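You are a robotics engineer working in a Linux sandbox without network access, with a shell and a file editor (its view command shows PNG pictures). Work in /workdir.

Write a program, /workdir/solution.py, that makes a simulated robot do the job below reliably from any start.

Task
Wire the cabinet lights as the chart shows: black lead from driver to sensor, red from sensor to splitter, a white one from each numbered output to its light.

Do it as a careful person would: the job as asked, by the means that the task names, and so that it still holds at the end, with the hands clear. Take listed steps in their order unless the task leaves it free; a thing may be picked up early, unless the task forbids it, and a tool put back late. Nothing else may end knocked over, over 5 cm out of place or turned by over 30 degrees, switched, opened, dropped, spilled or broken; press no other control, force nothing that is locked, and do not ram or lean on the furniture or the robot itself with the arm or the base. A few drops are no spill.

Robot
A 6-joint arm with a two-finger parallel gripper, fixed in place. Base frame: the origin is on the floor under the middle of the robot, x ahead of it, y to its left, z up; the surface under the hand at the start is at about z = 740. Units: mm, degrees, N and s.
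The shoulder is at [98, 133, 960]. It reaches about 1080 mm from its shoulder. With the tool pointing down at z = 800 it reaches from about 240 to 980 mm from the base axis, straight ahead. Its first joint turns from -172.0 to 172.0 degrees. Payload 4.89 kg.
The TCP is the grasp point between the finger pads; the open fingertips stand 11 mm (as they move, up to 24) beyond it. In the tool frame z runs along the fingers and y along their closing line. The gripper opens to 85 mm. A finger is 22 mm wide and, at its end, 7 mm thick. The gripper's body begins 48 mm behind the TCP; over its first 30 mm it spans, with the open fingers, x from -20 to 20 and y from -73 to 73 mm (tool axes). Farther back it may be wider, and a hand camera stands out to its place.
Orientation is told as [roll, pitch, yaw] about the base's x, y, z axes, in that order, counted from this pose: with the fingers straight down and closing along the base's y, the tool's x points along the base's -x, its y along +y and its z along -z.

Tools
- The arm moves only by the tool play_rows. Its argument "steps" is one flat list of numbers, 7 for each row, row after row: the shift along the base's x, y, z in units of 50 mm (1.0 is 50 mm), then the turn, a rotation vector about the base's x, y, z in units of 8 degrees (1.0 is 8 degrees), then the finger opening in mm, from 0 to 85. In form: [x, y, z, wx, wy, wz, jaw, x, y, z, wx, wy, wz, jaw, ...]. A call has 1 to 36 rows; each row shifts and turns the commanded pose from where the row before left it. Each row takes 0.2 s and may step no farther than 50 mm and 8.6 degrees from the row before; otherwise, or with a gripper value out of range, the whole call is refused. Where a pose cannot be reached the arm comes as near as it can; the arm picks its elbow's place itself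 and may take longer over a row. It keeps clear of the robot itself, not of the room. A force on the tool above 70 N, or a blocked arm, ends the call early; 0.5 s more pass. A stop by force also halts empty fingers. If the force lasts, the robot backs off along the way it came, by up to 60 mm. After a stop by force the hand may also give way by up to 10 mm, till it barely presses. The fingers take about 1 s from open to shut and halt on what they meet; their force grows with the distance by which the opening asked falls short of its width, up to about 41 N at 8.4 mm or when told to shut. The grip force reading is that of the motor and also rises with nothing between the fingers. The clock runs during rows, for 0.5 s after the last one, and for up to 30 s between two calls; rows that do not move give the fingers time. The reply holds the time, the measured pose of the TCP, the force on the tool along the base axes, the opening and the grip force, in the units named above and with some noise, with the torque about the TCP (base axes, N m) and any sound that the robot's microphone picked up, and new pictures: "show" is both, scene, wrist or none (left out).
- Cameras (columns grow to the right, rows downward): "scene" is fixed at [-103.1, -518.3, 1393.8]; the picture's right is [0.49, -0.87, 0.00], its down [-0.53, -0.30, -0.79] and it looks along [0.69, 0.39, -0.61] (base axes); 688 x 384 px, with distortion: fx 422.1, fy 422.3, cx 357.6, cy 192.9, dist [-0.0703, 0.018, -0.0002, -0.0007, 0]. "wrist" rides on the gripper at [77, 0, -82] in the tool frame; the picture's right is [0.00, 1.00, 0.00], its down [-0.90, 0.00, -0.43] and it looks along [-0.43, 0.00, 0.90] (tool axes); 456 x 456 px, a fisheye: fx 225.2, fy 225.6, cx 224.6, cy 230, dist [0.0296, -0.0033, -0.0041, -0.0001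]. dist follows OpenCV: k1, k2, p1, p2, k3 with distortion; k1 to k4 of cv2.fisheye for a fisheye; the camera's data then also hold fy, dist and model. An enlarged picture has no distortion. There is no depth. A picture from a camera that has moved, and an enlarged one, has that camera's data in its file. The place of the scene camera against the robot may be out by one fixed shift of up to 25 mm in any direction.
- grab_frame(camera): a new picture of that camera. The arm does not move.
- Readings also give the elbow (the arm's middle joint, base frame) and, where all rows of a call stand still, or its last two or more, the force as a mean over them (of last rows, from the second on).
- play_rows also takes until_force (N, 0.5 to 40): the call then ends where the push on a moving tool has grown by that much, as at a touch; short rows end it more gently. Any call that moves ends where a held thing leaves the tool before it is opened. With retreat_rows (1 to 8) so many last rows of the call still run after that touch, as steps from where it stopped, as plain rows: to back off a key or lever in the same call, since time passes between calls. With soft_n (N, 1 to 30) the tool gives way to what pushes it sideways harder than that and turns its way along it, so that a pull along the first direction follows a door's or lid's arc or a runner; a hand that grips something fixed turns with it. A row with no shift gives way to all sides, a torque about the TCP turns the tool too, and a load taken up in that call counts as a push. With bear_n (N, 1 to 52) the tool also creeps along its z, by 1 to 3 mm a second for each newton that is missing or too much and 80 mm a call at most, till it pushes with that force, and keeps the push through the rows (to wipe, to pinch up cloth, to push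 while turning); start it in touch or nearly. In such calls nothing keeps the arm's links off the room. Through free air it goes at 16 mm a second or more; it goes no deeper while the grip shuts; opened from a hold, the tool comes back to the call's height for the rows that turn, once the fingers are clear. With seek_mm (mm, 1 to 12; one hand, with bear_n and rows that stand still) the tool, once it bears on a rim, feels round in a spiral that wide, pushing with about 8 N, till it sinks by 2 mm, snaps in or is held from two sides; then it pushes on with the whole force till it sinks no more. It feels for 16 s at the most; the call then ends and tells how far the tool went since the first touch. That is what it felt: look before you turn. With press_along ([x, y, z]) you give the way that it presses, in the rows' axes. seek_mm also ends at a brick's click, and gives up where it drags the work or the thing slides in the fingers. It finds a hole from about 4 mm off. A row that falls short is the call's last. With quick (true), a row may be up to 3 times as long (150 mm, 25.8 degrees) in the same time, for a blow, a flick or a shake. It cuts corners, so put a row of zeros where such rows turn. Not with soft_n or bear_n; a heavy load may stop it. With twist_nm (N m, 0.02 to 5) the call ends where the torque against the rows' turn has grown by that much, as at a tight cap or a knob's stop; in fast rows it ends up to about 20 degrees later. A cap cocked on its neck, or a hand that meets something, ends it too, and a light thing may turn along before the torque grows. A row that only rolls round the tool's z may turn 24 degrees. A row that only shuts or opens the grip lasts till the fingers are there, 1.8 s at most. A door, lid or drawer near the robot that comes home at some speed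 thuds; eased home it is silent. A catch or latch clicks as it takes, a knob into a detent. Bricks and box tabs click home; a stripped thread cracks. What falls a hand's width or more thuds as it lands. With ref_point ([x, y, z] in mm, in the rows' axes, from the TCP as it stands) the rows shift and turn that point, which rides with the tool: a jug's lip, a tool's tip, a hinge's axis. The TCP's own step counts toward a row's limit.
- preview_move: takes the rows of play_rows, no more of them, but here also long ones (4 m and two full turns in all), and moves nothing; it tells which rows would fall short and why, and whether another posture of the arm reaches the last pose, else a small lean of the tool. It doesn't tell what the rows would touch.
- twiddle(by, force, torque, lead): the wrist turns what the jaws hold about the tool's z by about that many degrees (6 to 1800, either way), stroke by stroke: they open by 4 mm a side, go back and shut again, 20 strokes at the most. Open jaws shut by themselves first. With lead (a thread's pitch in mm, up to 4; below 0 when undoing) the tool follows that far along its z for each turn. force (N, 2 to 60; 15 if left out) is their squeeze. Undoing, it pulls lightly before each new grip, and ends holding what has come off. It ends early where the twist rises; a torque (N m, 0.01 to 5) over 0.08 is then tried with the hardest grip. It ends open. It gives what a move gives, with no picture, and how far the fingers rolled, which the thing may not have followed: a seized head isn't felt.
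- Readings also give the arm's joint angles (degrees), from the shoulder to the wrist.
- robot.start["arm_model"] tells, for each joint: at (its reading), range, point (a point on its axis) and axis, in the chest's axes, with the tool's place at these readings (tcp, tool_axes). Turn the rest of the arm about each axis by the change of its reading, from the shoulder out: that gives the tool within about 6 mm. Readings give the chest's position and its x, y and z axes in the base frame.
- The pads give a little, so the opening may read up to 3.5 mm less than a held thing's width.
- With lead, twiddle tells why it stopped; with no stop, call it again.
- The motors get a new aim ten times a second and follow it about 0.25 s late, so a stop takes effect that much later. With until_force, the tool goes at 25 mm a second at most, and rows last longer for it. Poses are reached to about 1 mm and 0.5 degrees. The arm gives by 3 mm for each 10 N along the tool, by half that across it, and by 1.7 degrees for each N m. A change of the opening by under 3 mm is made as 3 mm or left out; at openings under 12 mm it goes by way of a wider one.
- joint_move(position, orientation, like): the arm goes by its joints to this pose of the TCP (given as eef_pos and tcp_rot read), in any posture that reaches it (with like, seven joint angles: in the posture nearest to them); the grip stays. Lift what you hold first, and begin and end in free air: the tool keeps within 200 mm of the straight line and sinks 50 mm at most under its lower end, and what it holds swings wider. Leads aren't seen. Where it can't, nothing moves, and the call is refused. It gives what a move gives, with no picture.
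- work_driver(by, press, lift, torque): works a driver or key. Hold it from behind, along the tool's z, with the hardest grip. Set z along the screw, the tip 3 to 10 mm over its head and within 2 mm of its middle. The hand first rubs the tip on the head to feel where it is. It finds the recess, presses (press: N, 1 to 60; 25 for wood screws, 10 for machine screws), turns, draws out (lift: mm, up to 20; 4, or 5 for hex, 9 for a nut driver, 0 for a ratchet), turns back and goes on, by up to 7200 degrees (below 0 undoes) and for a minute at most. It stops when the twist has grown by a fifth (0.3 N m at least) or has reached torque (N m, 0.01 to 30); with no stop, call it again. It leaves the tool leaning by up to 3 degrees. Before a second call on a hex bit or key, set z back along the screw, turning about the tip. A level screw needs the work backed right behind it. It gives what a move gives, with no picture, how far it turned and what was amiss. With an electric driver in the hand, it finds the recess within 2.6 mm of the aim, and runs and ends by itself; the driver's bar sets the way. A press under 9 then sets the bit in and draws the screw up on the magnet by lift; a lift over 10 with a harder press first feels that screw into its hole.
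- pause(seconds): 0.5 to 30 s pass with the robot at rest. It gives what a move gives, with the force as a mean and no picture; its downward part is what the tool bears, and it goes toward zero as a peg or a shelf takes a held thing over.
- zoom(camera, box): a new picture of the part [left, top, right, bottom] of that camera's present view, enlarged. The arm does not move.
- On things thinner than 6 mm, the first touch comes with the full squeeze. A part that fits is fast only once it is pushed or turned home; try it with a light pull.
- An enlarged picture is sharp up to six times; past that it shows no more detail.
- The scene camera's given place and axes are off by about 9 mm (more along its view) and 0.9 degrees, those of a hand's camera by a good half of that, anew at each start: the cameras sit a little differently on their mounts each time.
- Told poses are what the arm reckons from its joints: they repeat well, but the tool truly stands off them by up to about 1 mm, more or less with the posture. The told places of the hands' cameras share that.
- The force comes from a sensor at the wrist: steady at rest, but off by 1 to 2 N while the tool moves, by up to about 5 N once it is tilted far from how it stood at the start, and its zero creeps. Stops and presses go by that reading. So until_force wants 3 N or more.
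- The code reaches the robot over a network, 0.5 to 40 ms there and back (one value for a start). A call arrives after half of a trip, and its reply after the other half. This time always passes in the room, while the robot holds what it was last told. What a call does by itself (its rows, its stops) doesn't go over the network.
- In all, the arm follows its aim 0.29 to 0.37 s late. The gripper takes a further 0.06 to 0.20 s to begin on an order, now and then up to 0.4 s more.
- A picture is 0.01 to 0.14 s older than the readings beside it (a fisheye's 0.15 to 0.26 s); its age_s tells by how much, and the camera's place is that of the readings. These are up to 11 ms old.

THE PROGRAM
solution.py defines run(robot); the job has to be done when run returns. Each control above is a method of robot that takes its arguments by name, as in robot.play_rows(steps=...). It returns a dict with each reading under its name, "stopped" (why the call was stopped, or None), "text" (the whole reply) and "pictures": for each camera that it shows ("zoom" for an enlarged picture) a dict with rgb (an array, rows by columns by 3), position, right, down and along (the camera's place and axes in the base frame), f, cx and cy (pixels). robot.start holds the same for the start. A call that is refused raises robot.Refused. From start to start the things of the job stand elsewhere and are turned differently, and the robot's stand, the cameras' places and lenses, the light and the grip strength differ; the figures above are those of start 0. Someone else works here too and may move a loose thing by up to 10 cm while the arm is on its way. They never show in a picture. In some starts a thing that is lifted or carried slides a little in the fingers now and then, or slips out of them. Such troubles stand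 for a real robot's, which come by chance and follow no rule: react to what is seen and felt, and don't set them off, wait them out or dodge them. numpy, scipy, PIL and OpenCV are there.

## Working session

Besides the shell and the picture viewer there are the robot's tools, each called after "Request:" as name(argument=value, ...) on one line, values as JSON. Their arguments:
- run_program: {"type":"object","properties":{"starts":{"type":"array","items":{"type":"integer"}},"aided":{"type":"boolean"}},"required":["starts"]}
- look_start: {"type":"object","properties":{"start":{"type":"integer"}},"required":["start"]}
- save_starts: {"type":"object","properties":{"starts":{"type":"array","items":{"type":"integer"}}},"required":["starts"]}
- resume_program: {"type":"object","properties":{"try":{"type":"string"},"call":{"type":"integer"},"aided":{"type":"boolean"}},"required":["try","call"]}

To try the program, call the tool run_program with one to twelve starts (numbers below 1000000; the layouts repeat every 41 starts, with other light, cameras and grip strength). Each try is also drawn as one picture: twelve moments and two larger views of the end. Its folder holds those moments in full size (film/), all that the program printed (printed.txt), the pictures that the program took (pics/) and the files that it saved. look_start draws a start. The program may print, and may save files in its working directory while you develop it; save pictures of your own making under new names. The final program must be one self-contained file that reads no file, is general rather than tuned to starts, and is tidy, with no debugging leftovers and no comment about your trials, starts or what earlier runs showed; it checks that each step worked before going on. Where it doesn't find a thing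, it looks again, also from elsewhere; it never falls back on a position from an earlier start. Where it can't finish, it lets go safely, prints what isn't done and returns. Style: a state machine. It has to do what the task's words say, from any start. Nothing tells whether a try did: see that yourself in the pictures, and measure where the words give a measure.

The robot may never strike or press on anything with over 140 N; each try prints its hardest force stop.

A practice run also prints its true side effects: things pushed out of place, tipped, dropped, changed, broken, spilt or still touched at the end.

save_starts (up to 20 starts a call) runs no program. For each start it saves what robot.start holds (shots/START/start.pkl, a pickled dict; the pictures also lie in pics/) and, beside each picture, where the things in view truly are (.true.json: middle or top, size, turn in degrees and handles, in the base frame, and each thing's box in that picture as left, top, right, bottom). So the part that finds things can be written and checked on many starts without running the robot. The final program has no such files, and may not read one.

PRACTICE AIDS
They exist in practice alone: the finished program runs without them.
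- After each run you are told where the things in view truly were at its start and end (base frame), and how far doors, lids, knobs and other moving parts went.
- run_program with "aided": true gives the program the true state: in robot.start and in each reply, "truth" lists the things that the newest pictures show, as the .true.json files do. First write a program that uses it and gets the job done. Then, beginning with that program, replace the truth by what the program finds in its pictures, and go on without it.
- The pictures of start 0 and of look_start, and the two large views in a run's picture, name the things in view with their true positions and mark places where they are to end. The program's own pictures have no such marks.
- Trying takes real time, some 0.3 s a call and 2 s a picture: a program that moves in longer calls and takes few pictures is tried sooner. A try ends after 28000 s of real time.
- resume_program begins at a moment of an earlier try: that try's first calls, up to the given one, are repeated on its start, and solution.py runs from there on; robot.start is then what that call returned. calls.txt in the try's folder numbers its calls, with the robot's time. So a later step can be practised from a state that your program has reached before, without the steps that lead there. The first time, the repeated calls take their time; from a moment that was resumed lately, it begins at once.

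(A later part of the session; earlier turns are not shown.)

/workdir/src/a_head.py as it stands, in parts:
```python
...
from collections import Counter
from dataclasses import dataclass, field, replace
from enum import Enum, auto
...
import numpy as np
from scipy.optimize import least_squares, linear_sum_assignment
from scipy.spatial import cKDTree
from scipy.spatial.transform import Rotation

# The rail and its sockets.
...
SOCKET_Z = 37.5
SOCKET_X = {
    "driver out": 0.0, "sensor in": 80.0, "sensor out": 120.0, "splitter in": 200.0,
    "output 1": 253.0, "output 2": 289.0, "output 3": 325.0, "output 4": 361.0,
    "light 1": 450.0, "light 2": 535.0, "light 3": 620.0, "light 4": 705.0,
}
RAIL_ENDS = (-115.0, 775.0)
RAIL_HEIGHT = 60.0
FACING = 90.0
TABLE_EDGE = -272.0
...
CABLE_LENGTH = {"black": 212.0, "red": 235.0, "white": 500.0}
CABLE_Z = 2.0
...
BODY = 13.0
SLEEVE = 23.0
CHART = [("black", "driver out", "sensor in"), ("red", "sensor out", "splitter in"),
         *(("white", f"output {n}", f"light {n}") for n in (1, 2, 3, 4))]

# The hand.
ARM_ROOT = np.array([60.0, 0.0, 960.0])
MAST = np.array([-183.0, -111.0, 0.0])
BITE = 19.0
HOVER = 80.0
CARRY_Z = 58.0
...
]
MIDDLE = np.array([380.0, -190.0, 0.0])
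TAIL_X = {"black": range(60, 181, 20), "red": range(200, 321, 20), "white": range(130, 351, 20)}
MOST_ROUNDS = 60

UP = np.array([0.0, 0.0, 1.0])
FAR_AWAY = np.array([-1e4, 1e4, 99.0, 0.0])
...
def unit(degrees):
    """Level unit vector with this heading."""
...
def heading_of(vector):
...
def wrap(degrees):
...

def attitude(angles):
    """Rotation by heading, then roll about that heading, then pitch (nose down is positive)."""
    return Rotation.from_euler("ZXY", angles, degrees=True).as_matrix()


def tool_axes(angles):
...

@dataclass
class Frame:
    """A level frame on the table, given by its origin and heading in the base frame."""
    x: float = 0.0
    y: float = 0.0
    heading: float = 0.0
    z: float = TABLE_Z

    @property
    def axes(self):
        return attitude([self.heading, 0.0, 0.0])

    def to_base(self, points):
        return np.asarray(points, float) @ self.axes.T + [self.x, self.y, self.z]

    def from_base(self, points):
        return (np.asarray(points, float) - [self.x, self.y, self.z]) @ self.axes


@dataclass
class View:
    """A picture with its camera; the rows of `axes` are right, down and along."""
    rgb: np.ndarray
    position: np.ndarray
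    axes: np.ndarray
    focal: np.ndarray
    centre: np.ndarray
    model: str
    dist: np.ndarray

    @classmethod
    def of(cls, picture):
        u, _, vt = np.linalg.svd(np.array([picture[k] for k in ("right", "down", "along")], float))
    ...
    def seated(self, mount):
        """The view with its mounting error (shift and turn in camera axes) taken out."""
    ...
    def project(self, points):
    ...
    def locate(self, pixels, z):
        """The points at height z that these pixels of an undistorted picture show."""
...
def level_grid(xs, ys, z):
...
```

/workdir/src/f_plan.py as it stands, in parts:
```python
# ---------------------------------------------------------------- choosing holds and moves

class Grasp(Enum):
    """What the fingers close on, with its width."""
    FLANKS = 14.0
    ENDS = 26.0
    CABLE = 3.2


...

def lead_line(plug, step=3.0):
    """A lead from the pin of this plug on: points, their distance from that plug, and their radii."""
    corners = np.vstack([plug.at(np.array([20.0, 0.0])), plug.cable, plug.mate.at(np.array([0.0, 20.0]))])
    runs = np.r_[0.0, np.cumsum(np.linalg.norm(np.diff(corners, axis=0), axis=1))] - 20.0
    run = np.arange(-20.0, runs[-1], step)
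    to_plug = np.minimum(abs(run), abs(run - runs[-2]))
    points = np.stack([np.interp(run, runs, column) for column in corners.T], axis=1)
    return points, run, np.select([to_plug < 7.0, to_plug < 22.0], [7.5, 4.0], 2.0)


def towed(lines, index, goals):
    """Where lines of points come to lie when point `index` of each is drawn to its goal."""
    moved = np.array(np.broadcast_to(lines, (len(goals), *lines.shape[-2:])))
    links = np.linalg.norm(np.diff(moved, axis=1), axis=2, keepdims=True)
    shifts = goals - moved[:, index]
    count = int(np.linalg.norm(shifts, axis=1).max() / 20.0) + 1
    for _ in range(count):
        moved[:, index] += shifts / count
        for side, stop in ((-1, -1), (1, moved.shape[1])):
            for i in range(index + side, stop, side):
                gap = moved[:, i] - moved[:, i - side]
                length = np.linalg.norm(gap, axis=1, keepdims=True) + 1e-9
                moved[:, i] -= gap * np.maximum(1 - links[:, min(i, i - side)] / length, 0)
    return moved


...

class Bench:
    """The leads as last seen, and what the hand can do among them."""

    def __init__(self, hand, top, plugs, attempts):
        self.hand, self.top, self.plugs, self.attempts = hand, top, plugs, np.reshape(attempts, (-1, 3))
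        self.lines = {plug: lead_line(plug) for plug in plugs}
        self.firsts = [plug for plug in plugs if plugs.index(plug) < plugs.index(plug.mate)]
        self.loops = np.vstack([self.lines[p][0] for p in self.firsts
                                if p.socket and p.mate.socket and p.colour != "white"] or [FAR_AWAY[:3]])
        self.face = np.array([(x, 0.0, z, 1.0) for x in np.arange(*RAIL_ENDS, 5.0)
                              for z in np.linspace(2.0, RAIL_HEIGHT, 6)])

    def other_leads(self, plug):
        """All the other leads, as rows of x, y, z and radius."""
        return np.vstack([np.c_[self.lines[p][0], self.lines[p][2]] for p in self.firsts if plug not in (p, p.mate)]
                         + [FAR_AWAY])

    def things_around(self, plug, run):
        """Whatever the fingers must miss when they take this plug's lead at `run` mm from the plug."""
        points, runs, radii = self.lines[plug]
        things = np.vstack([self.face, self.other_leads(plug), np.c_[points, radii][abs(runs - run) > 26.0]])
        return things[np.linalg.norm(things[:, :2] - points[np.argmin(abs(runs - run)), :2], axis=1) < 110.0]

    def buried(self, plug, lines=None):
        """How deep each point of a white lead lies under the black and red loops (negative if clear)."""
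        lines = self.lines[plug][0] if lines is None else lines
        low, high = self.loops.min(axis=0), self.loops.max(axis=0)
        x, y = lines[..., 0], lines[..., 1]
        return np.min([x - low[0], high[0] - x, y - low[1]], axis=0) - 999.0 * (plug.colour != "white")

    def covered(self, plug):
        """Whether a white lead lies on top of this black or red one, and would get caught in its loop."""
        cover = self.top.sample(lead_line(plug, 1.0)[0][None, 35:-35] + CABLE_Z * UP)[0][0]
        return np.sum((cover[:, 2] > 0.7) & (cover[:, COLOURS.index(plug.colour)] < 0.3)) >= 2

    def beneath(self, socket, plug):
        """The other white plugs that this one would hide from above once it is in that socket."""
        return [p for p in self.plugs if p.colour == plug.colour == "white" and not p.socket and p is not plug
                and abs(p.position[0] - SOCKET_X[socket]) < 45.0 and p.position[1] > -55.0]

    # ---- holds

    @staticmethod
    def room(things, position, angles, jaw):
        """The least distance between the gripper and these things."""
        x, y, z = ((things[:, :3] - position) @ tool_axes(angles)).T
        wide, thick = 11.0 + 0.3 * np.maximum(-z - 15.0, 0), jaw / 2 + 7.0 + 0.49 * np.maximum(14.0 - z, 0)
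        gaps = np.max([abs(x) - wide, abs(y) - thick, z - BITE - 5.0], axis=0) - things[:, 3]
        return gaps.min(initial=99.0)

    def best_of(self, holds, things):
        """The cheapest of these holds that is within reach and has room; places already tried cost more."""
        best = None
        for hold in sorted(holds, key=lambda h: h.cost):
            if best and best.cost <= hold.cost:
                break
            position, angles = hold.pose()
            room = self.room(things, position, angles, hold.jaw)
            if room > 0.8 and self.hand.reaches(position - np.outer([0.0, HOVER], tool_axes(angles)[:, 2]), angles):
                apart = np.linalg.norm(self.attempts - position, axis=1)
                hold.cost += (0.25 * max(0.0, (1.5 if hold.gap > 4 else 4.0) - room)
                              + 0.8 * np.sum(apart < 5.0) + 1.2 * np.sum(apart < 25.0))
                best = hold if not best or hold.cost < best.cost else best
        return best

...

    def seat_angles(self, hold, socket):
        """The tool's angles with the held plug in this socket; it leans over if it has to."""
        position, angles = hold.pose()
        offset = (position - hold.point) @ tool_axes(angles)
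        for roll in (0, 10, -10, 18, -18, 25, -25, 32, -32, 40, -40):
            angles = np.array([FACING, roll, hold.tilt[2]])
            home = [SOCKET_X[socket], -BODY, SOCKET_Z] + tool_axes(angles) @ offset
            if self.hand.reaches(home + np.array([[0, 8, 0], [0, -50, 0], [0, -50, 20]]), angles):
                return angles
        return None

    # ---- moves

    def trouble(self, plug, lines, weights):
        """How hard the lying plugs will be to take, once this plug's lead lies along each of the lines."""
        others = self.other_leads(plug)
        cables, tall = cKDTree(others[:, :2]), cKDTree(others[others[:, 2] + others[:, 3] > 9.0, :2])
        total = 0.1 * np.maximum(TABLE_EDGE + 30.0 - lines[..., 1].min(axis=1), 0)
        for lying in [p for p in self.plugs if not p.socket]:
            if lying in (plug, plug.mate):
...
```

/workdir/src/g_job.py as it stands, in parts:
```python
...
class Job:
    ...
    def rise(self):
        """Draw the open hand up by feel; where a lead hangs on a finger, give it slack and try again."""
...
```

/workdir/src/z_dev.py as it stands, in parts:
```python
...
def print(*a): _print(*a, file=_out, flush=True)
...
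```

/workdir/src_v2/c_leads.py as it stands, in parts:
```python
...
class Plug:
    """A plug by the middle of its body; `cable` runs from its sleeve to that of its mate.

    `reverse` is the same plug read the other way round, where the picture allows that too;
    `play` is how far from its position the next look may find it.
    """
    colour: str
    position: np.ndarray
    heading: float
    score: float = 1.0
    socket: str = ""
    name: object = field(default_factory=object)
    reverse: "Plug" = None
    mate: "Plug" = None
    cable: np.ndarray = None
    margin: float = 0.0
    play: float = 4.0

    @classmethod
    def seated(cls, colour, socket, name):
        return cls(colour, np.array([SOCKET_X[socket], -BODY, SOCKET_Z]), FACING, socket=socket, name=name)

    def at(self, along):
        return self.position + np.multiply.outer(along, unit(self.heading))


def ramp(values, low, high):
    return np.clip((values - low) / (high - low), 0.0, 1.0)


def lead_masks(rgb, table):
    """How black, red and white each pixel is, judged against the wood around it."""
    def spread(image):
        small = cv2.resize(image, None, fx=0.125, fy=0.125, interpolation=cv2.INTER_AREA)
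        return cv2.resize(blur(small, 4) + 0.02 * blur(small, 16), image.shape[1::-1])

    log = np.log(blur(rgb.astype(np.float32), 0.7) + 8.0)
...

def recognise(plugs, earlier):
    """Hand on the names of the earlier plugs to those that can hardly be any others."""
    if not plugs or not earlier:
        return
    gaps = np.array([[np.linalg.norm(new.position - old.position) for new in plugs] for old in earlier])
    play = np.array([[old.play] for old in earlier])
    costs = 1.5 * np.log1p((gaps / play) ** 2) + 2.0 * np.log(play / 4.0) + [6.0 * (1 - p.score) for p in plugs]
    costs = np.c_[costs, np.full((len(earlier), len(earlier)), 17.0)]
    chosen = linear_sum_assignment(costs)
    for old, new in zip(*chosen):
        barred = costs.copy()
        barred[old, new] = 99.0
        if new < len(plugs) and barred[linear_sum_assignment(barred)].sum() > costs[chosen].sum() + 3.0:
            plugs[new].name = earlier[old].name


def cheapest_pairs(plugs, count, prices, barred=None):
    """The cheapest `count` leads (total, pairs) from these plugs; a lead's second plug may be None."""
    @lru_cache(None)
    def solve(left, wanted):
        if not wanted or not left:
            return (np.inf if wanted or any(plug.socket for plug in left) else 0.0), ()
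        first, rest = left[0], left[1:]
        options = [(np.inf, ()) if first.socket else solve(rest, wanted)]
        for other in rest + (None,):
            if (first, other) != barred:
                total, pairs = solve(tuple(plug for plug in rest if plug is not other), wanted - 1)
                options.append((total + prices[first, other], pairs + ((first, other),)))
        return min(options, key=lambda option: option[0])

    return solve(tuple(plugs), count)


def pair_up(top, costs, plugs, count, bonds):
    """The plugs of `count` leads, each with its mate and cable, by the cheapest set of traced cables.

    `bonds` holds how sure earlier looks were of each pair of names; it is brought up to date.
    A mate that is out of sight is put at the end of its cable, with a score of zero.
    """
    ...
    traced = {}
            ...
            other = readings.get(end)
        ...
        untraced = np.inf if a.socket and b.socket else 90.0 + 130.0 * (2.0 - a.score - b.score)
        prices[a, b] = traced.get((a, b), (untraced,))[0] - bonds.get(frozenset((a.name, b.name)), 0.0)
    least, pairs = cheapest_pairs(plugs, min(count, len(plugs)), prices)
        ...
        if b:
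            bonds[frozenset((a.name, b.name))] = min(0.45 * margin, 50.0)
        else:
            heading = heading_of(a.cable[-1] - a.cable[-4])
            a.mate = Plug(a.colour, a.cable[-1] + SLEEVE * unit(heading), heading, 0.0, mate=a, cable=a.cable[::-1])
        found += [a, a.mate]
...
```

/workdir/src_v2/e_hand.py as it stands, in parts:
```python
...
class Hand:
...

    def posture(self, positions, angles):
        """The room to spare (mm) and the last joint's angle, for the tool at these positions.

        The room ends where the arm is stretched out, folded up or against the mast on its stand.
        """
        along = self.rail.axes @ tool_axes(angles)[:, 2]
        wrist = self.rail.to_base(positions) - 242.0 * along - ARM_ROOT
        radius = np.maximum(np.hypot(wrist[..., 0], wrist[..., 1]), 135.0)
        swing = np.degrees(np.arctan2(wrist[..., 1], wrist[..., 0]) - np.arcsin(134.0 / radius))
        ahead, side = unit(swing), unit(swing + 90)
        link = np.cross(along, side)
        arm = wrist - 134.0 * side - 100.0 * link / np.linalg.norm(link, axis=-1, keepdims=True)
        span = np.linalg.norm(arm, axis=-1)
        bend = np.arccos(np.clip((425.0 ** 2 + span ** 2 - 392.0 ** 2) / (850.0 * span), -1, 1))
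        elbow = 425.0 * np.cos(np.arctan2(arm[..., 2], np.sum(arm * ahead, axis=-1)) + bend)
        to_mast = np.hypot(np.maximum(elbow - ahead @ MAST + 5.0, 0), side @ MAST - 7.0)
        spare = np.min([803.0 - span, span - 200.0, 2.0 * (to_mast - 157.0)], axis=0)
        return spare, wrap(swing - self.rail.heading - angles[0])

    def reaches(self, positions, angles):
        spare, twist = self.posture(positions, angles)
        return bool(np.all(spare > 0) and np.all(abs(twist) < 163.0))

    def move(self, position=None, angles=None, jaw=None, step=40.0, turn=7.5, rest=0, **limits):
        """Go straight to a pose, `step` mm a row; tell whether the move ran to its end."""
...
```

View /workdir/dev/v.png

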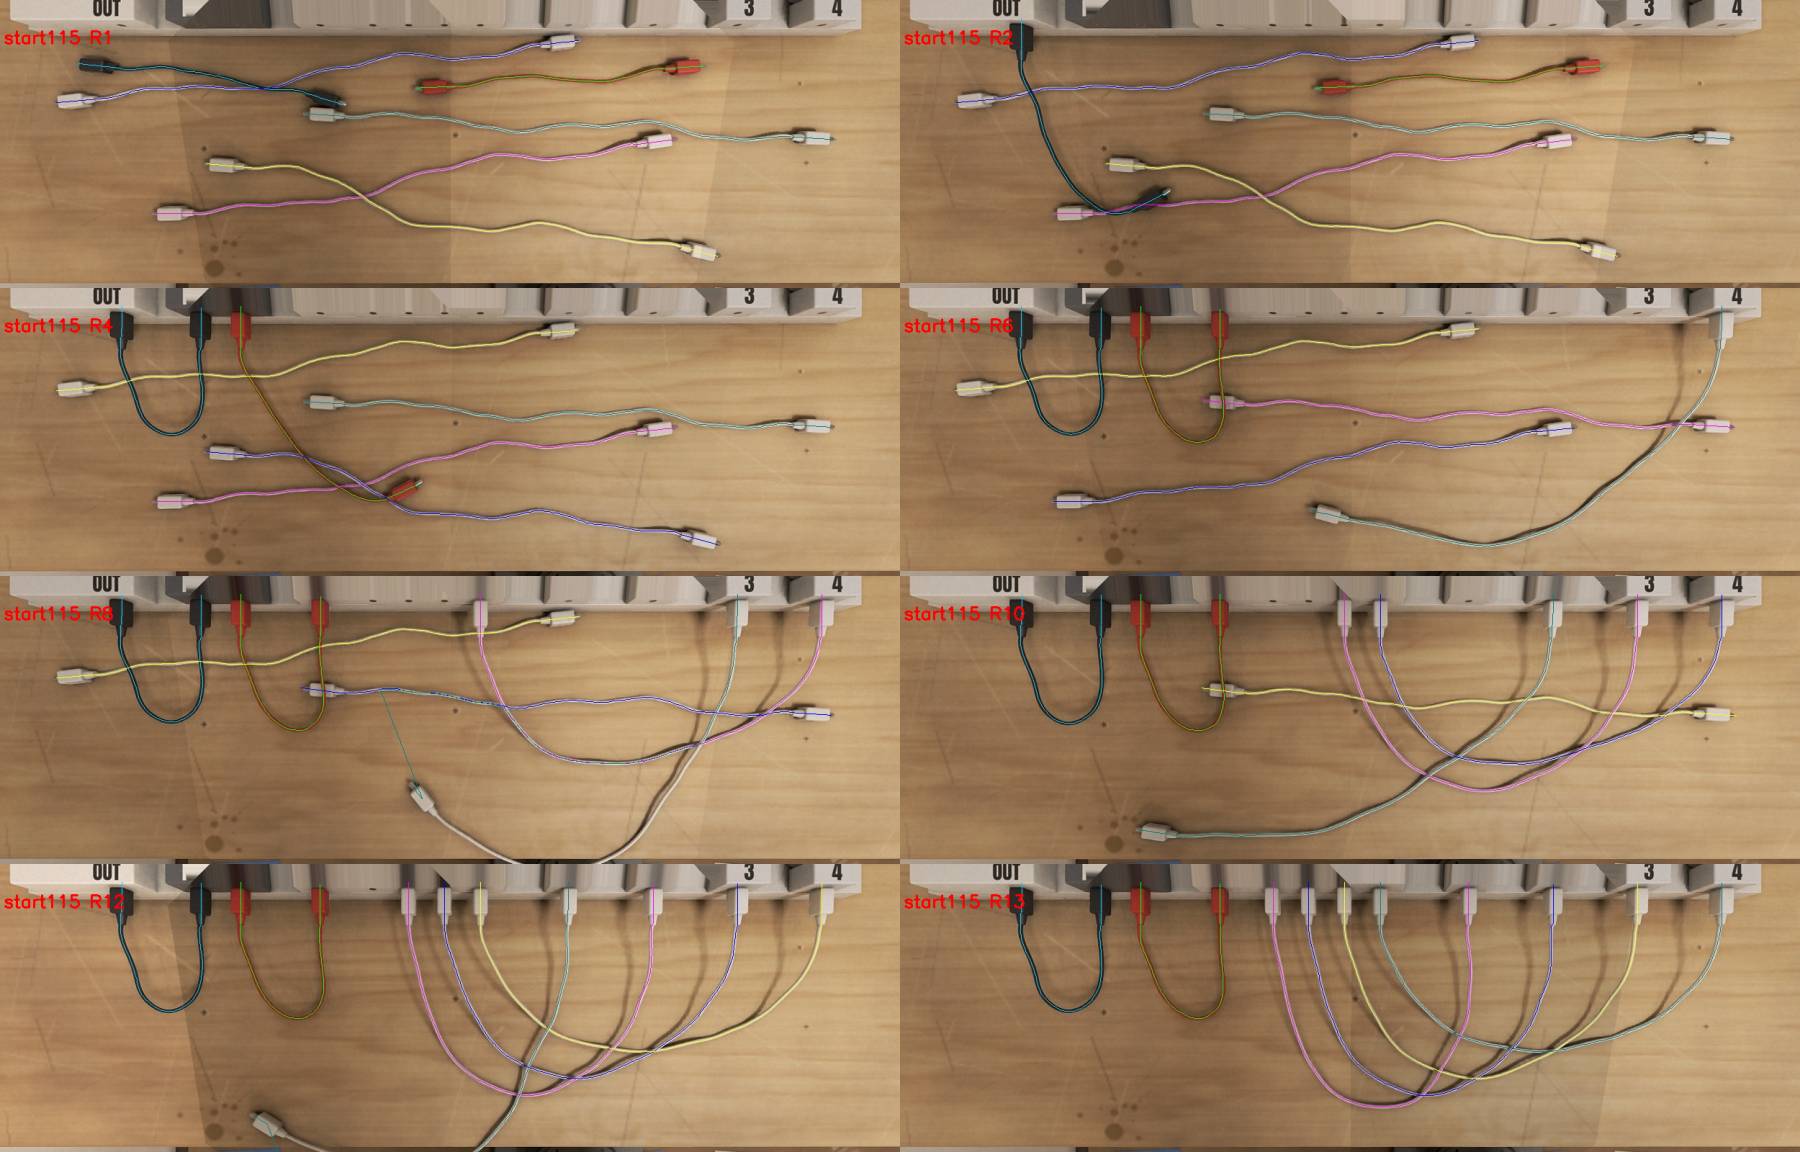

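```bash
cd /workdir; cat dev/geo.py | head -50; cat dev/reach2.py; ls shots | head -50 | tr '\n' ' '; python - <<'E'
import cv2,glob,numpy as np
fs=[sorted(glob.glob('/workdir/shots/%d/pics/*scene.png'%s))[0] for s in (0,1,20,35,38,33)]
ims=[cv2.resize(cv2.imread(f),None,fx=0.8,fy=0.8) for f in fs]
cv2.imwrite('/workdir/dev/v.png',np.vstack([np.hstack(ims[:3]),np.hstack(ims[3:])]))
E
```

```text
import numpy as np, cv2, pickle, json
def cam_R(c): return np.array([c['right'],c['down'],c['along']],float)
def project(c,P):
    P=np.asarray(P,float); q=(P-np.asarray(c['position']))@cam_R(c).T
    x,y,z=q[...,0],q[...,1],q[...,2]
    m=c.get('model'); d=c.get('dist'); fy=c.get('fy',c['f'])
    if m=='fisheye':
        r=np.hypot(x,y); t=np.arctan2(r,z); t2=t*t
        td=t*(1+t2*(d[0]+t2*(d[1]+t2*(d[2]+t2*d[3])))); s=td/np.maximum(r,1e-9)
        u,v=x*s,y*s
    else:
        u,v=x/z,y/z
        if d is not None and m=='radial':
            r2=u*u+v*v; k=1+r2*(d[0]+r2*(d[1]+r2*d[4]))
            u,v=u*k+2*d[2]*u*v+d[3]*(r2+2*u*u), v*k+d[2]*(r2+2*v*v)+2*d[3]*u*v
    return np.stack([c['cx']+c['f']*u,c['cy']+fy*v],-1)
def ray(c,uv):
    uv=np.asarray(uv,float); m=c.get('model'); d=c.get('dist'); fy=c.get('fy',c['f'])
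    u=(uv[...,0]-c['cx'])/c['f']; v=(uv[...,1]-c['cy'])/fy
    if m=='fisheye':
        td=np.hypot(u,v); t=td.copy()
        for _ in range(10):
            t2=t*t; t=td/(1+t2*(d[0]+t2*(d[1]+t2*(d[2]+t2*d[3]))))
        s=np.sin(t)/np.maximum(td,1e-9); q=np.stack([u*s,v*s,np.cos(t)],-1)
    else:
        x,y=u.copy(),v.copy()
        if d is not None and m=='radial':
            for _ in range(10):
                r2=x*x+y*y; k=1+r2*(d[0]+r2*(d[1]+r2*d[4]))
                x,y=(u-2*d[2]*x*y-d[3]*(r2+2*x*x))/k,(v-d[2]*(r2+2*y*y)-2*d[3]*x*y)/k
        q=np.stack([x,y,np.ones_like(x)],-1); q/=np.linalg.norm(q,axis=-1,keepdims=True)
    return q@cam_R(c)
def onz(c,uv,z):
    r=ray(c,uv); p=np.asarray(c['position']); return p+r*((z-p[2])/r[...,2])[...,None]
def ortho(c,org,ex,ey,w,h,s,z):
    g=np.stack(np.meshgrid(np.arange(w),np.arange(h)),-1)*s
    P=np.zeros((h,w,3)); P[...,:2]=np.asarray(org)+g[...,:1]*np.asarray(ex)+g[...,1:]*np.asarray(ey); P[...,2]=z
    uv=project(c,P).astype(np.float32)
    return cv2.remap(c['rgb'],uv[...,0],uv[...,1],cv2.INTER_CUBIC)
def start(i): return pickle.load(open(f'/workdir/shots/{i}/start.pkl','rb'))
def truth(i):
    T={}
    for c in ('scene','wrist'):
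        for th in json.load(open(f'/workdir/shots/{i}/pics/000_{c}.true.json'))['things']: T[(th['name'],tuple(th['centre']))]=th
    return list(T.values())
exec(open('/workdir/dev/lib.py').read())
import geo,os
st=geo.start(0); print([ (j['range']) for j in st['arm_model']['joints']] if 'joints' in st['arm_model'] else st['arm_model'])
seen={}
for d in sorted(os.listdir('/workdir/runs')):
    if d[:3] in('018','019','021') and os.path.exists('/workdir/runs/%s/log.pkl'%d):
        seen[int(d.split('start')[1])%41]=surveys(d)[1]['rail']
pickle.dump(seen,open('/workdir/dev/rails.pkl','wb'))
r=_R(); r.start=st; h=Hand(r)
for k,rail in sorted(seen.items()):
    h.rail=Frame(**rail); xs=np.arange(-300,1000,10.)
    def rng(y,z,a):
        ok=[x for x in xs if h.reaches(np.array([[x,y,z]]),a)]; return '%4d..%4d'%(ok[0],ok[-1]) if ok else 'none'
    print(k,h.rail.from_base(ARM_ROOT)[:2].round(),'pick',rng(-130,26,(0,0,0)),rng(-200,26,(0,0,0)),'p-22',rng(-130,26,(0,0,-22)),'| top0',rng(-130,640,(90,0,0)),'top30',rng(-130,640,(90,0,-30)),'top50',rng(-130,640,(90,0,-50)),'h130',rng(-130,640,(130,0,-50)))
0 1 10 11 12 13 14 15 16 17 18 19 2 20 21 22 23 24 25 26 27 28 29 3 30 31 32 33 34 35 36 37 38 39 4 40 41 42 43 5 6 7 8 82 9 
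```

View /workdir/dev/v.png

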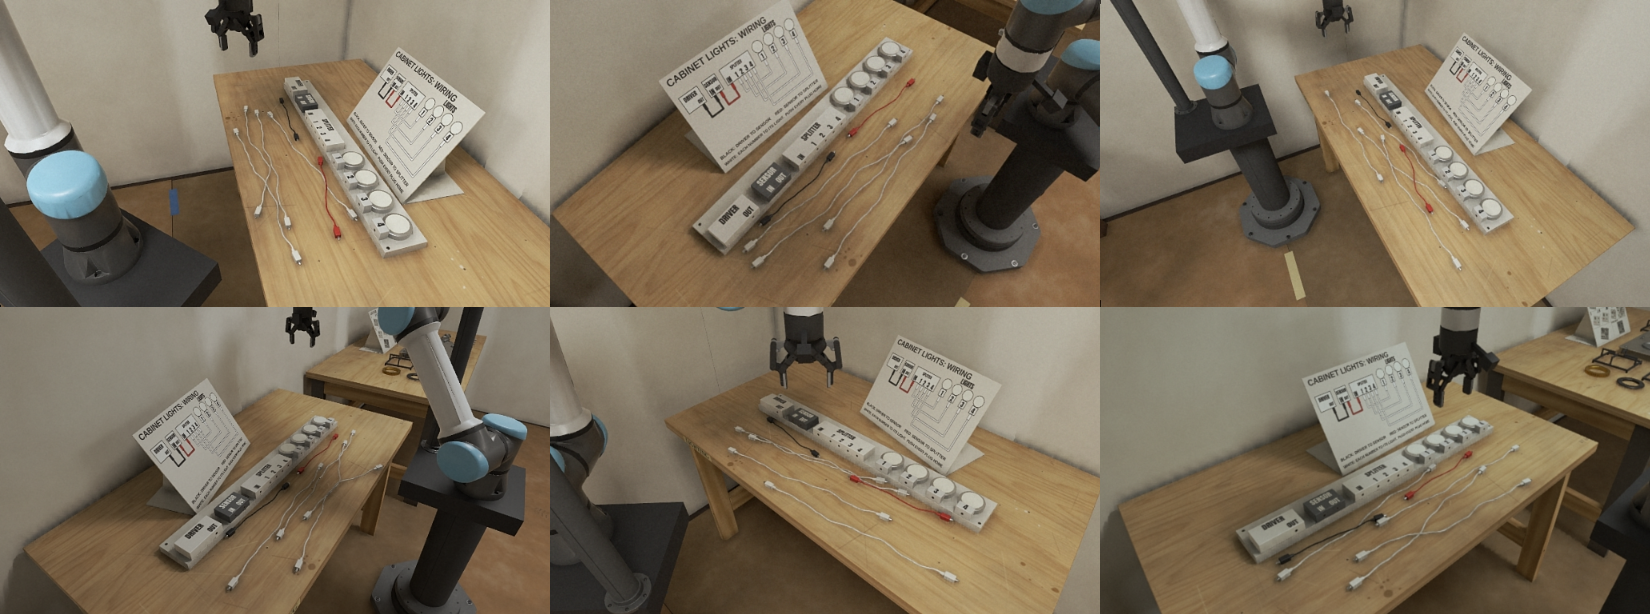

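```bash
cd /workdir; python - <<'E'
import re
def sub(path, old, new):
    s=open(path).read(); assert s.count(old)==1,(path,old,s.count(old)); open(path,'w').write(s.replace(old,new))
a='src/a_head.py'
sub(a,'''MIDDLE = np.array([380.0, -190.0, 0.0])
TAIL_X = {"black": range(60, 181, 20), "red": range(200, 321, 20), "white": range(130, 351, 20)}
MOST_ROUNDS = 60
''','''STANCES = np.array(list(itertools.product(range(-180, 180, 15), range(-36, 37, 12), range(-75, 31, 15))), float)
MOST_ROUNDS = 45
''')
sub(a,'from dataclasses import dataclass, field, replace','from dataclasses import dataclass, replace')
sub(a,'from scipy.optimize import least_squares, linear_sum_assignment','from scipy.optimize import least_squares')
sub(a,'from scipy.spatial import cKDTree\n','from scipy.spatial import cKDTree\nfrom scipy.spatial.distance import cdist\n')
sub(a,'''SLEEVE = 23.0
CHART = [("black", "driver out", "sensor in"), ("red", "sensor out", "splitter in"),
         *(("white", f"output {n}", f"light {n}") for n in (1, 2, 3, 4))]
''','''SLEEVE = 23.0
HANG = 78.0
CHART = [("black", "driver out", "sensor in"), ("red", "sensor out", "splitter in"),
         *(("white", f"light {n}", f"output {n}") for n in (4, 3, 2, 1))]
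''')
sub(a,'''def attitude(angles):''','''def ramp(values, low, high):
    return np.clip((values - low) / (high - low), 0.0, 1.0)


def nearest(points, things):
    """The level distance from each point to the nearest of the things."""
    return cKDTree(things[:, :2]).query(points[..., :2])[0]


def attitude(angles):''')
c='src/c_leads.py'
sub(c,'''def ramp(values, low, high):
    return np.clip((values - low) / (high - low), 0.0, 1.0)


''','')
sub(c,'''    `reverse` is the same plug read the other way round, where the picture allows that too;
    `play` is how far from its position the next look may find it.
''','''    `reverse` is the same plug read the other way round, where the picture allows that too;
    `margin` tells how much better this mate fits than any other.
''')
sub(c,'    name: object = field(default_factory=object)\n','')
sub(c,'    play: float = 4.0\n','')
sub(c,'''    def seated(cls, colour, socket, name):
        return cls(colour, np.array([SOCKET_X[socket], -BODY, SOCKET_Z]), FACING, socket=socket, name=name)
''','''    def seated(cls, colour, socket):
        return cls(colour, np.array([SOCKET_X[socket], -BODY, SOCKET_Z]), FACING, socket=socket)

    @property
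    def wired(self):
        return bool(self.socket and self.mate.socket)
''')
s=open(c).read(); i=s.index('def recognise'); j=s.index('def cheapest_pairs'); open(c,'w').write(s[:i]+s[j:])
sub(c,'+ 16.0]','+ 20.0]')
sub(c,'def pair_up(top, costs, plugs, count, bonds):','def pair_up(top, costs, plugs, count, surcharge):')
sub(c,"    `bonds` holds how sure earlier looks were of each pair of names; it is brought up to date.\n","    `surcharge(a, b)` adds what is known of a pair from the moves so far.\n")
sub(c,' - bonds.get(frozenset((a.name, b.name)), 0.0)',' + surcharge(a, b)')
sub(c,'''        if b:
            bonds[frozenset((a.name, b.name))] = min(0.45 * margin, 50.0)
        else:
''','''        if not b:
''')
e='src/e_hand.py'
s=open(e).read(); i=s.index('    def posture'); j=s.index('    def reaches')
open(e,'w').write(s[:i]+'''    def posture(self, positions, angles):
        """The room to spare (mm) and the last joint's angle, for the tool in these poses.

        The room ends where the arm is stretched out, folded up or against the mast on its stand.
        """
        axes = self.rail.axes @ tool_axes(angles)
        nose, along = -axes[..., 0], axes[..., 2]
        wrist = self.rail.to_base(positions) - 242.0 * along - ARM_ROOT
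        radius = np.maximum(np.hypot(wrist[..., 0], wrist[..., 1]), 135.0)
        swing = heading_of(wrist) - np.degrees(np.arcsin(134.0 / radius))
        ahead, side = unit(swing), unit(swing + 90)
        link = np.cross(along, side)
        square = np.linalg.norm(link, axis=-1) + 1e-9
        arm = wrist - 134.0 * side - 100.0 * link / square[..., None]
        span = np.linalg.norm(arm, axis=-1)
        bend = np.arccos(np.clip((425.0 ** 2 + span ** 2 - 392.0 ** 2) / (850.0 * span), -1, 1))
        elbow = 425.0 * np.cos(np.arctan2(arm[..., 2], np.sum(arm * ahead, axis=-1)) + bend)
        to_mast = np.hypot(np.maximum(elbow - ahead @ MAST + 5.0, 0), side @ MAST - 7.0)
        spare = np.min([803.0 - span, span - 200.0, radius - 150.0, 300.0 * (square - 0.55),
                        2.0 * (to_mast - 157.0)], axis=0)
        twist = np.arctan2(np.sum(along * np.cross(link, nose), axis=-1), np.sum(link * nose, axis=-1))
        return spare, np.degrees(twist)

'''+s[j:])

f='src/f_plan.py'
s=open(f).read()
def part(a,b): return s[s.index(a):s.index(b)]
new='''# ---------------------------------------------------------------- choosing holds

'''+part('class Grasp','@dataclass\nclass Hold')+'''@dataclass
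class Hold:
    """A way to hold a lead, at `run` mm from one of its plugs.

    `offset` is the tool's place ahead and to the left of the point, `tilt` its turn, roll and pitch.
    """
    kind: Grasp
    plug: Plug
    point: np.ndarray
    heading: float
    cost: float
    jaw: float
    gap: float
    offset: tuple = (0.0, 0.0)
    tilt: tuple = (0.0, 0.0, 0.0)
    run: float = 0.0

    @property
    def length(self):
        """How much of the lead hangs from this hold."""
        return CABLE_LENGTH[self.plug.colour] + 2 * SLEEVE - self.run

    def pose(self):
        """The tool's pose; over a lying lead its lowest corner stays `gap` above the table."""
        angles = np.array([self.heading, 0.0, 0.0]) + self.tilt
        axes = tool_axes(angles)
        lowest = abs(axes[2]) @ [6.0, self.jaw / 2 + 7.0, 5.0] + 5.0 * (1 + axes[2, 2]) * (self.tilt[2] != 0)
        back = BITE + (0.0 if self.plug.socket else (lowest + self.gap - self.point[2]) / -axes[2, 2])
        return self.point + self.offset @ unit(self.heading + np.array([0.0, 90.0])) - back * axes[:, 2], angles


'''+part('def lead_line','def towed')+'''class Bench:
    """The leads as last seen, and what the hand can do among them."""

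    def __init__(self, hand, top, plugs, attempts):
        self.hand, self.top, self.plugs, self.attempts = hand, top, plugs, np.reshape(attempts, (-1, 3))
        self.lines = {plug: lead_line(plug) for plug in plugs}
        self.solids = {plug: self.solid(plug) for plug in plugs if plugs.index(plug) < plugs.index(plug.mate)}
        self.loops = np.vstack([solid for plug, solid in self.solids.items() if plug.wired] + [FAR_AWAY])
        self.arches = self.loops[self.loops[:, 2] > 12.0]
        self.face = np.array([(x, 0.0, z, 1.0) for x in np.arange(*RAIL_ENDS, 5.0)
                              for z in np.linspace(2.0, RAIL_HEIGHT, 6)])

    def solid(self, plug):
        """Where a lead may be, as rows of x, y, z and radius; one look leaves a loop's height in doubt."""
        points, runs, radii = self.lines[plug]
        if not plug.wired:
            return np.c_[points, radii]
        doubt = np.minimum(points[:, 2], 12.0) if plug.colour == "white" else 50.0
        doubt = doubt * ramp(np.minimum(runs, runs[-1] - 20.0 - runs), 20.0, 80.0)
        heights = np.maximum(points[:, 2] + np.outer([-0.5, 0.0, 0.5, 1.0], doubt), CABLE_Z)
        return np.vstack([np.c_[self.top.locate(self.top.project(points), z), radii] for z in heights])

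    def other_leads(self, plug):
        return np.vstack([solid for p, solid in self.solids.items() if plug not in (p, p.mate)] + [FAR_AWAY])

'''+part('    def things_around','    def buried')+part('    @staticmethod\n    def room','    def best_of')+'''    def best_of(self, holds, held):
        """The cheapest of these holds that is within reach and has room.

        Places already tried cost more, and so do leads that the `held` points would hook when they rise.
        """
        if not holds:
            return None
        plug, best = holds[0].plug, None
        things = self.things_around(plug, holds[0].run)
        for hold in sorted(holds, key=lambda h: h.cost):
            if best and best.cost <= hold.cost:
                break
            position, angles = hold.pose()
            room = self.room(things, position, angles, hold.jaw)
            if room > 0.8 and self.hand.reaches(position - np.outer([0.0, HOVER], tool_axes(angles)[:, 2]), angles):
                apart = np.linalg.norm(self.attempts - position, axis=1)
                hold.cost += (0.25 * max(0.0, (1.5 if hold.gap > 4 else 4.0) - room)
                              + 0.8 * np.sum(apart < 5.0) + 1.2 * np.sum(apart < 25.0))
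                best = hold if not best or hold.cost < best.cost else best
        if best:
            best.cost += (1.2 * (nearest(held, self.other_leads(plug)).min() < 5.0)
                          + 2.5 * (nearest(held, self.loops).min() < 6.0)
                          + 6.0 * ramp(-nearest(held, self.arches).min(), -22.0, -10.0))
        return best

    def plug_hold(self, plug, seating):
        """A hold on a lying plug; for `seating`, one that leaves its front free for the socket."""
        alongs, turns, pitches = (((-2.5, -5, -8), (0,), (0, -12, -22)) if seating
                                  else ((0, -6, 6, -12, 12), (0, 180), (0, -15, 15, -25, 25)))
        holds = [Hold(Grasp.FLANKS, plug, plug.position, plug.heading,
                      0.04 * abs(along) + 0.06 * abs(roll) + 0.03 * abs(pitch) + 0.15 * gap + 0.04 * (26 - jaw)
                      + turn / 400, jaw, gap, (along, 0.0), (turn, roll, pitch))
                 for jaw, along, turn, pitch in itertools.product((26.0, 20.0), alongs, turns, pitches)
                 for roll, gap in ((0, 2.0), (0, 5.5), (-10, 1.5), (10, 1.5), (-18, 1.0), (18, 1.0))]
        holds += [Hold(Grasp.ENDS, plug, plug.position, plug.heading, 2.2 + 0.1 * abs(aside) + 0.03 * abs(pitch),
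                       36.0, 9.0, (0.0, aside), (turn, 0, pitch))
                  for aside, turn, pitch in itertools.product((0, -3, 3, -6, 6), (90, -90), (0, -12, 12, -20, 20))
                  if not seating]
        return self.best_of(holds if plug.score else [], plug.at(np.arange(-20.0, 25.0, 4.0)))

    def cable_holds(self, plug):
        """Holds on the cable, from this plug to the middle of its lead."""
        points, runs, _ = self.lines[plug]
        return [self.best_of([Hold(Grasp.CABLE, plug, points[i], heading_of(points[i - 2] - points[i + 2]),
                                   1.0 + 0.012 * runs[i] + 0.02 * abs(pitch) + turn / 400, 14.0, 0.0,
                                   tilt=(turn, 0, pitch), run=runs[i])
                              for turn in (0, 180) for pitch in (0, -15, 15)], points[i - 5:i + 6])
                for i in np.flatnonzero((runs > 38.0) & (runs < runs[-1] / 2))[::5]
                if points[i, 2] < 5.0 and points[i, 1] > TABLE_EDGE + 10]

    def seated_hold(self, plug):
        """A hold on a plug that is in its socket."""
        hold = Hold(Grasp.FLANKS, plug, plug.position, FACING, 0.0, 26.0, 0.0, (-4.0, 0.0))
        angles = self.seat_angles(hold, plug.socket)
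        return hold if angles is None else replace(hold, tilt=(0.0, angles[1], 0.0))

    def seating_hold(self, plug, socket):
        """A hold on a lying plug with which the arm can push it into this socket."""
        hold = self.plug_hold(plug, seating=True)
        return hold if hold and self.seat_angles(hold, socket) is not None else None

'''+part('    def seat_angles','    # ---- moves')+'''    def first_hold(self, colour, socket):
        """The best hold on a loose lead, and the socket; no socket if the lead must first be laid in the clear.

        Leads with a plug beyond the reach of the white loops can wait; wired loops should lie far from the hand.
        """
        loose = [plug for plug in self.plugs if plug.colour == colour and not plug.socket and not plug.mate.socket]
        seating = {plug: self.seating_hold(plug, socket) for plug in loose}
        options = []
        for plug in loose:
            points, runs, _ = self.lines[plug]
            can_wait = any(seating[p] and seating[p].cost < 2.5 and p.position[0] < 215.0 for p in (plug, plug.mate))
            cost = (4.0 * (1 - plug.score) + 1.5 * can_wait
                    + 2.0 * ramp(-runs[nearest(points, self.loops) < 4.0].min(initial=999.0), -200.0, 0.0))
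            if seating[plug]:
                options.append((cost + seating[plug].cost, seating[plug], socket))
            if not any(hold and hold.cost < 3.0 for hold in seating.values()):
                options += [(cost + hold.cost + 3.5, hold, None)
                            for hold in [self.plug_hold(plug, seating=False)] + self.cable_holds(plug) if hold]
        return min(options, key=lambda option: option[0], default=(0.0, None, None))[1:]

    def tail_spots(self, hold, anchor, stretch, tried):
        """Places for the far plug of a lead that is laid towards the anchor, and what speaks against each."""
        side = -1.0 if hold.plug.colour == "white" else 1.0
        spots = level_grid(anchor[0] + side * np.arange(90.0, 520.0, 15.0), np.arange(-215.0, -109.0, 15.0), 0.0)
        spots = spots.reshape(-1, 3)
        slack = stretch - np.linalg.norm(spots - anchor, axis=1)
        others = self.other_leads(hold.plug)
        tall = np.vstack([others[others[:, 2] + others[:, 3] > 10.0], np.c_[self.loops[:, :3], self.loops[:, 3]]])
        middles = spots + np.multiply.outer([0.15, 0.3], [anchor[0], -170.0, 0.0] - spots)
        costs = ((slack / np.where(slack > 0, 55.0, 18.0)) ** 2 + ((spots[:, 1] + 165.0) / 50.0) ** 2
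                 + 1.2 * ramp(-nearest(spots, others), -40.0, 0.0) + 6.0 * ramp(-nearest(spots, tall), -80.0, -15.0)
                 + 2.0 * ramp(-nearest(middles, self.arches).min(axis=0), -30.0, 0.0)
                 + sum(3.0 * ramp(-np.linalg.norm(spots - spot, axis=1), -70.0, 0.0) for spot in tried))
        return spots, costs

    def corner(self, plug, socket):
        """The turning point on the way of a lead's second plug, in front of the loops that it has to pass."""
        x = SOCKET_X[socket]
        between = self.arches[(self.arches[:, 0] > plug.position[0] - 10.0) & (self.arches[:, 0] < x - 30.0), 1]
        return np.array([x, between.min(initial=-85.0 if plug.colour == "white" else -35.0) - 30.0, CARRY_Z])


# ---------------------------------------------------------------- carrying a lead

class Route:
    """Finds how the tool has to stand on the way of a held lead.

    A stop is x, y, z and a share: 0 if the held part is to be there, 1 if the cable is to hang there.
    """

    def __init__(self, hand, hold, grip):
        self.hand, self.grip, self.axes = hand, grip, tool_axes(STANCES)
        self.trail = self.axes @ (-unit(hold.heading) @ hand.axes)

    def stances(self, stop, heading):
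        """For each stance at this stop: the held point, the last joint's angle, and how awkward it is."""
        points = stop[:3] - stop[3] * HANG * self.trail * [1, 1, 0]
        spare, twist = self.hand.posture(points + self.axes @ self.grip, STANCES)
        lean = np.degrees(np.arccos(-self.axes[:, 2, 2]))
        costs = (0.5 * np.maximum(25.0 - spare, 0) + np.maximum(abs(twist) - 155.0, 0)
                 + np.maximum(lean - 25.0 - stop[2] / 5.0, 0) + (STANCES[:, 1] / 20.0) ** 2
                 + ((self.trail[:, 2] + 0.5 * ramp(stop[2], 100.0, 250.0)) / 0.4) ** 2
                 + stop[3] * (wrap(STANCES[:, 0] - heading) / 40.0) ** 2)
        return points, twist, costs

    def through(self, corners, last):
        """For each leg between the corners its poses (held point, angles); the last one leads on to `last`."""
        def wrist(twist, angles):
            return np.c_[twist / 30.0, angles[..., 1] / 15.0, angles[..., 2] / 20.0]

        hand, total, stages = self.hand, np.zeros(1), []
        before = wrist(hand.posture(hand.position, hand.angles)[1], hand.angles)
        for leg, (start, end) in enumerate(zip(corners, corners[1:])):
            for stop in np.linspace(start, end, int(np.linalg.norm(end - start) / 70.0) + 2)[1:]:
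                points, twist, costs = self.stances(stop, last[0])
                steps = total[:, None] + cdist(before, wrist(twist, STANCES), "sqeuclidean")
                stages.append((leg, points, steps.argmin(axis=0)))
                total, before = steps.min(axis=0) + costs, wrist(twist, STANCES)
        goal = wrist(hand.posture(corners[-1, :3] + tool_axes(last) @ self.grip, last)[1], last)
        index = np.argmin(total + 4.0 * cdist(before, goal, "sqeuclidean")[:, 0])
        legs = [[] for _ in corners[1:]]
        for leg, points, parents in reversed(stages):
            legs[leg].insert(0, (points[index], STANCES[index]))
            index = parents[index]
        return legs


'''
new=new.replace('np.c_[self.loops[:, :3], self.loops[:, 3]]','self.loops')
open(f,'w').write(new)
E
python - <<'E'
exec(open('/workdir/dev/lib.py').read())
import geo
st=geo.start(0); m=st['arm_model']; print(m.keys()); J=m['joints'] if 'joints' in m else None
print(J[0] if J else m)
E
```

```text
Traceback (most recent call last):
  File "<stdin>", line 2, in <module>
ModuleNotFoundError: No module named 'geo'
```

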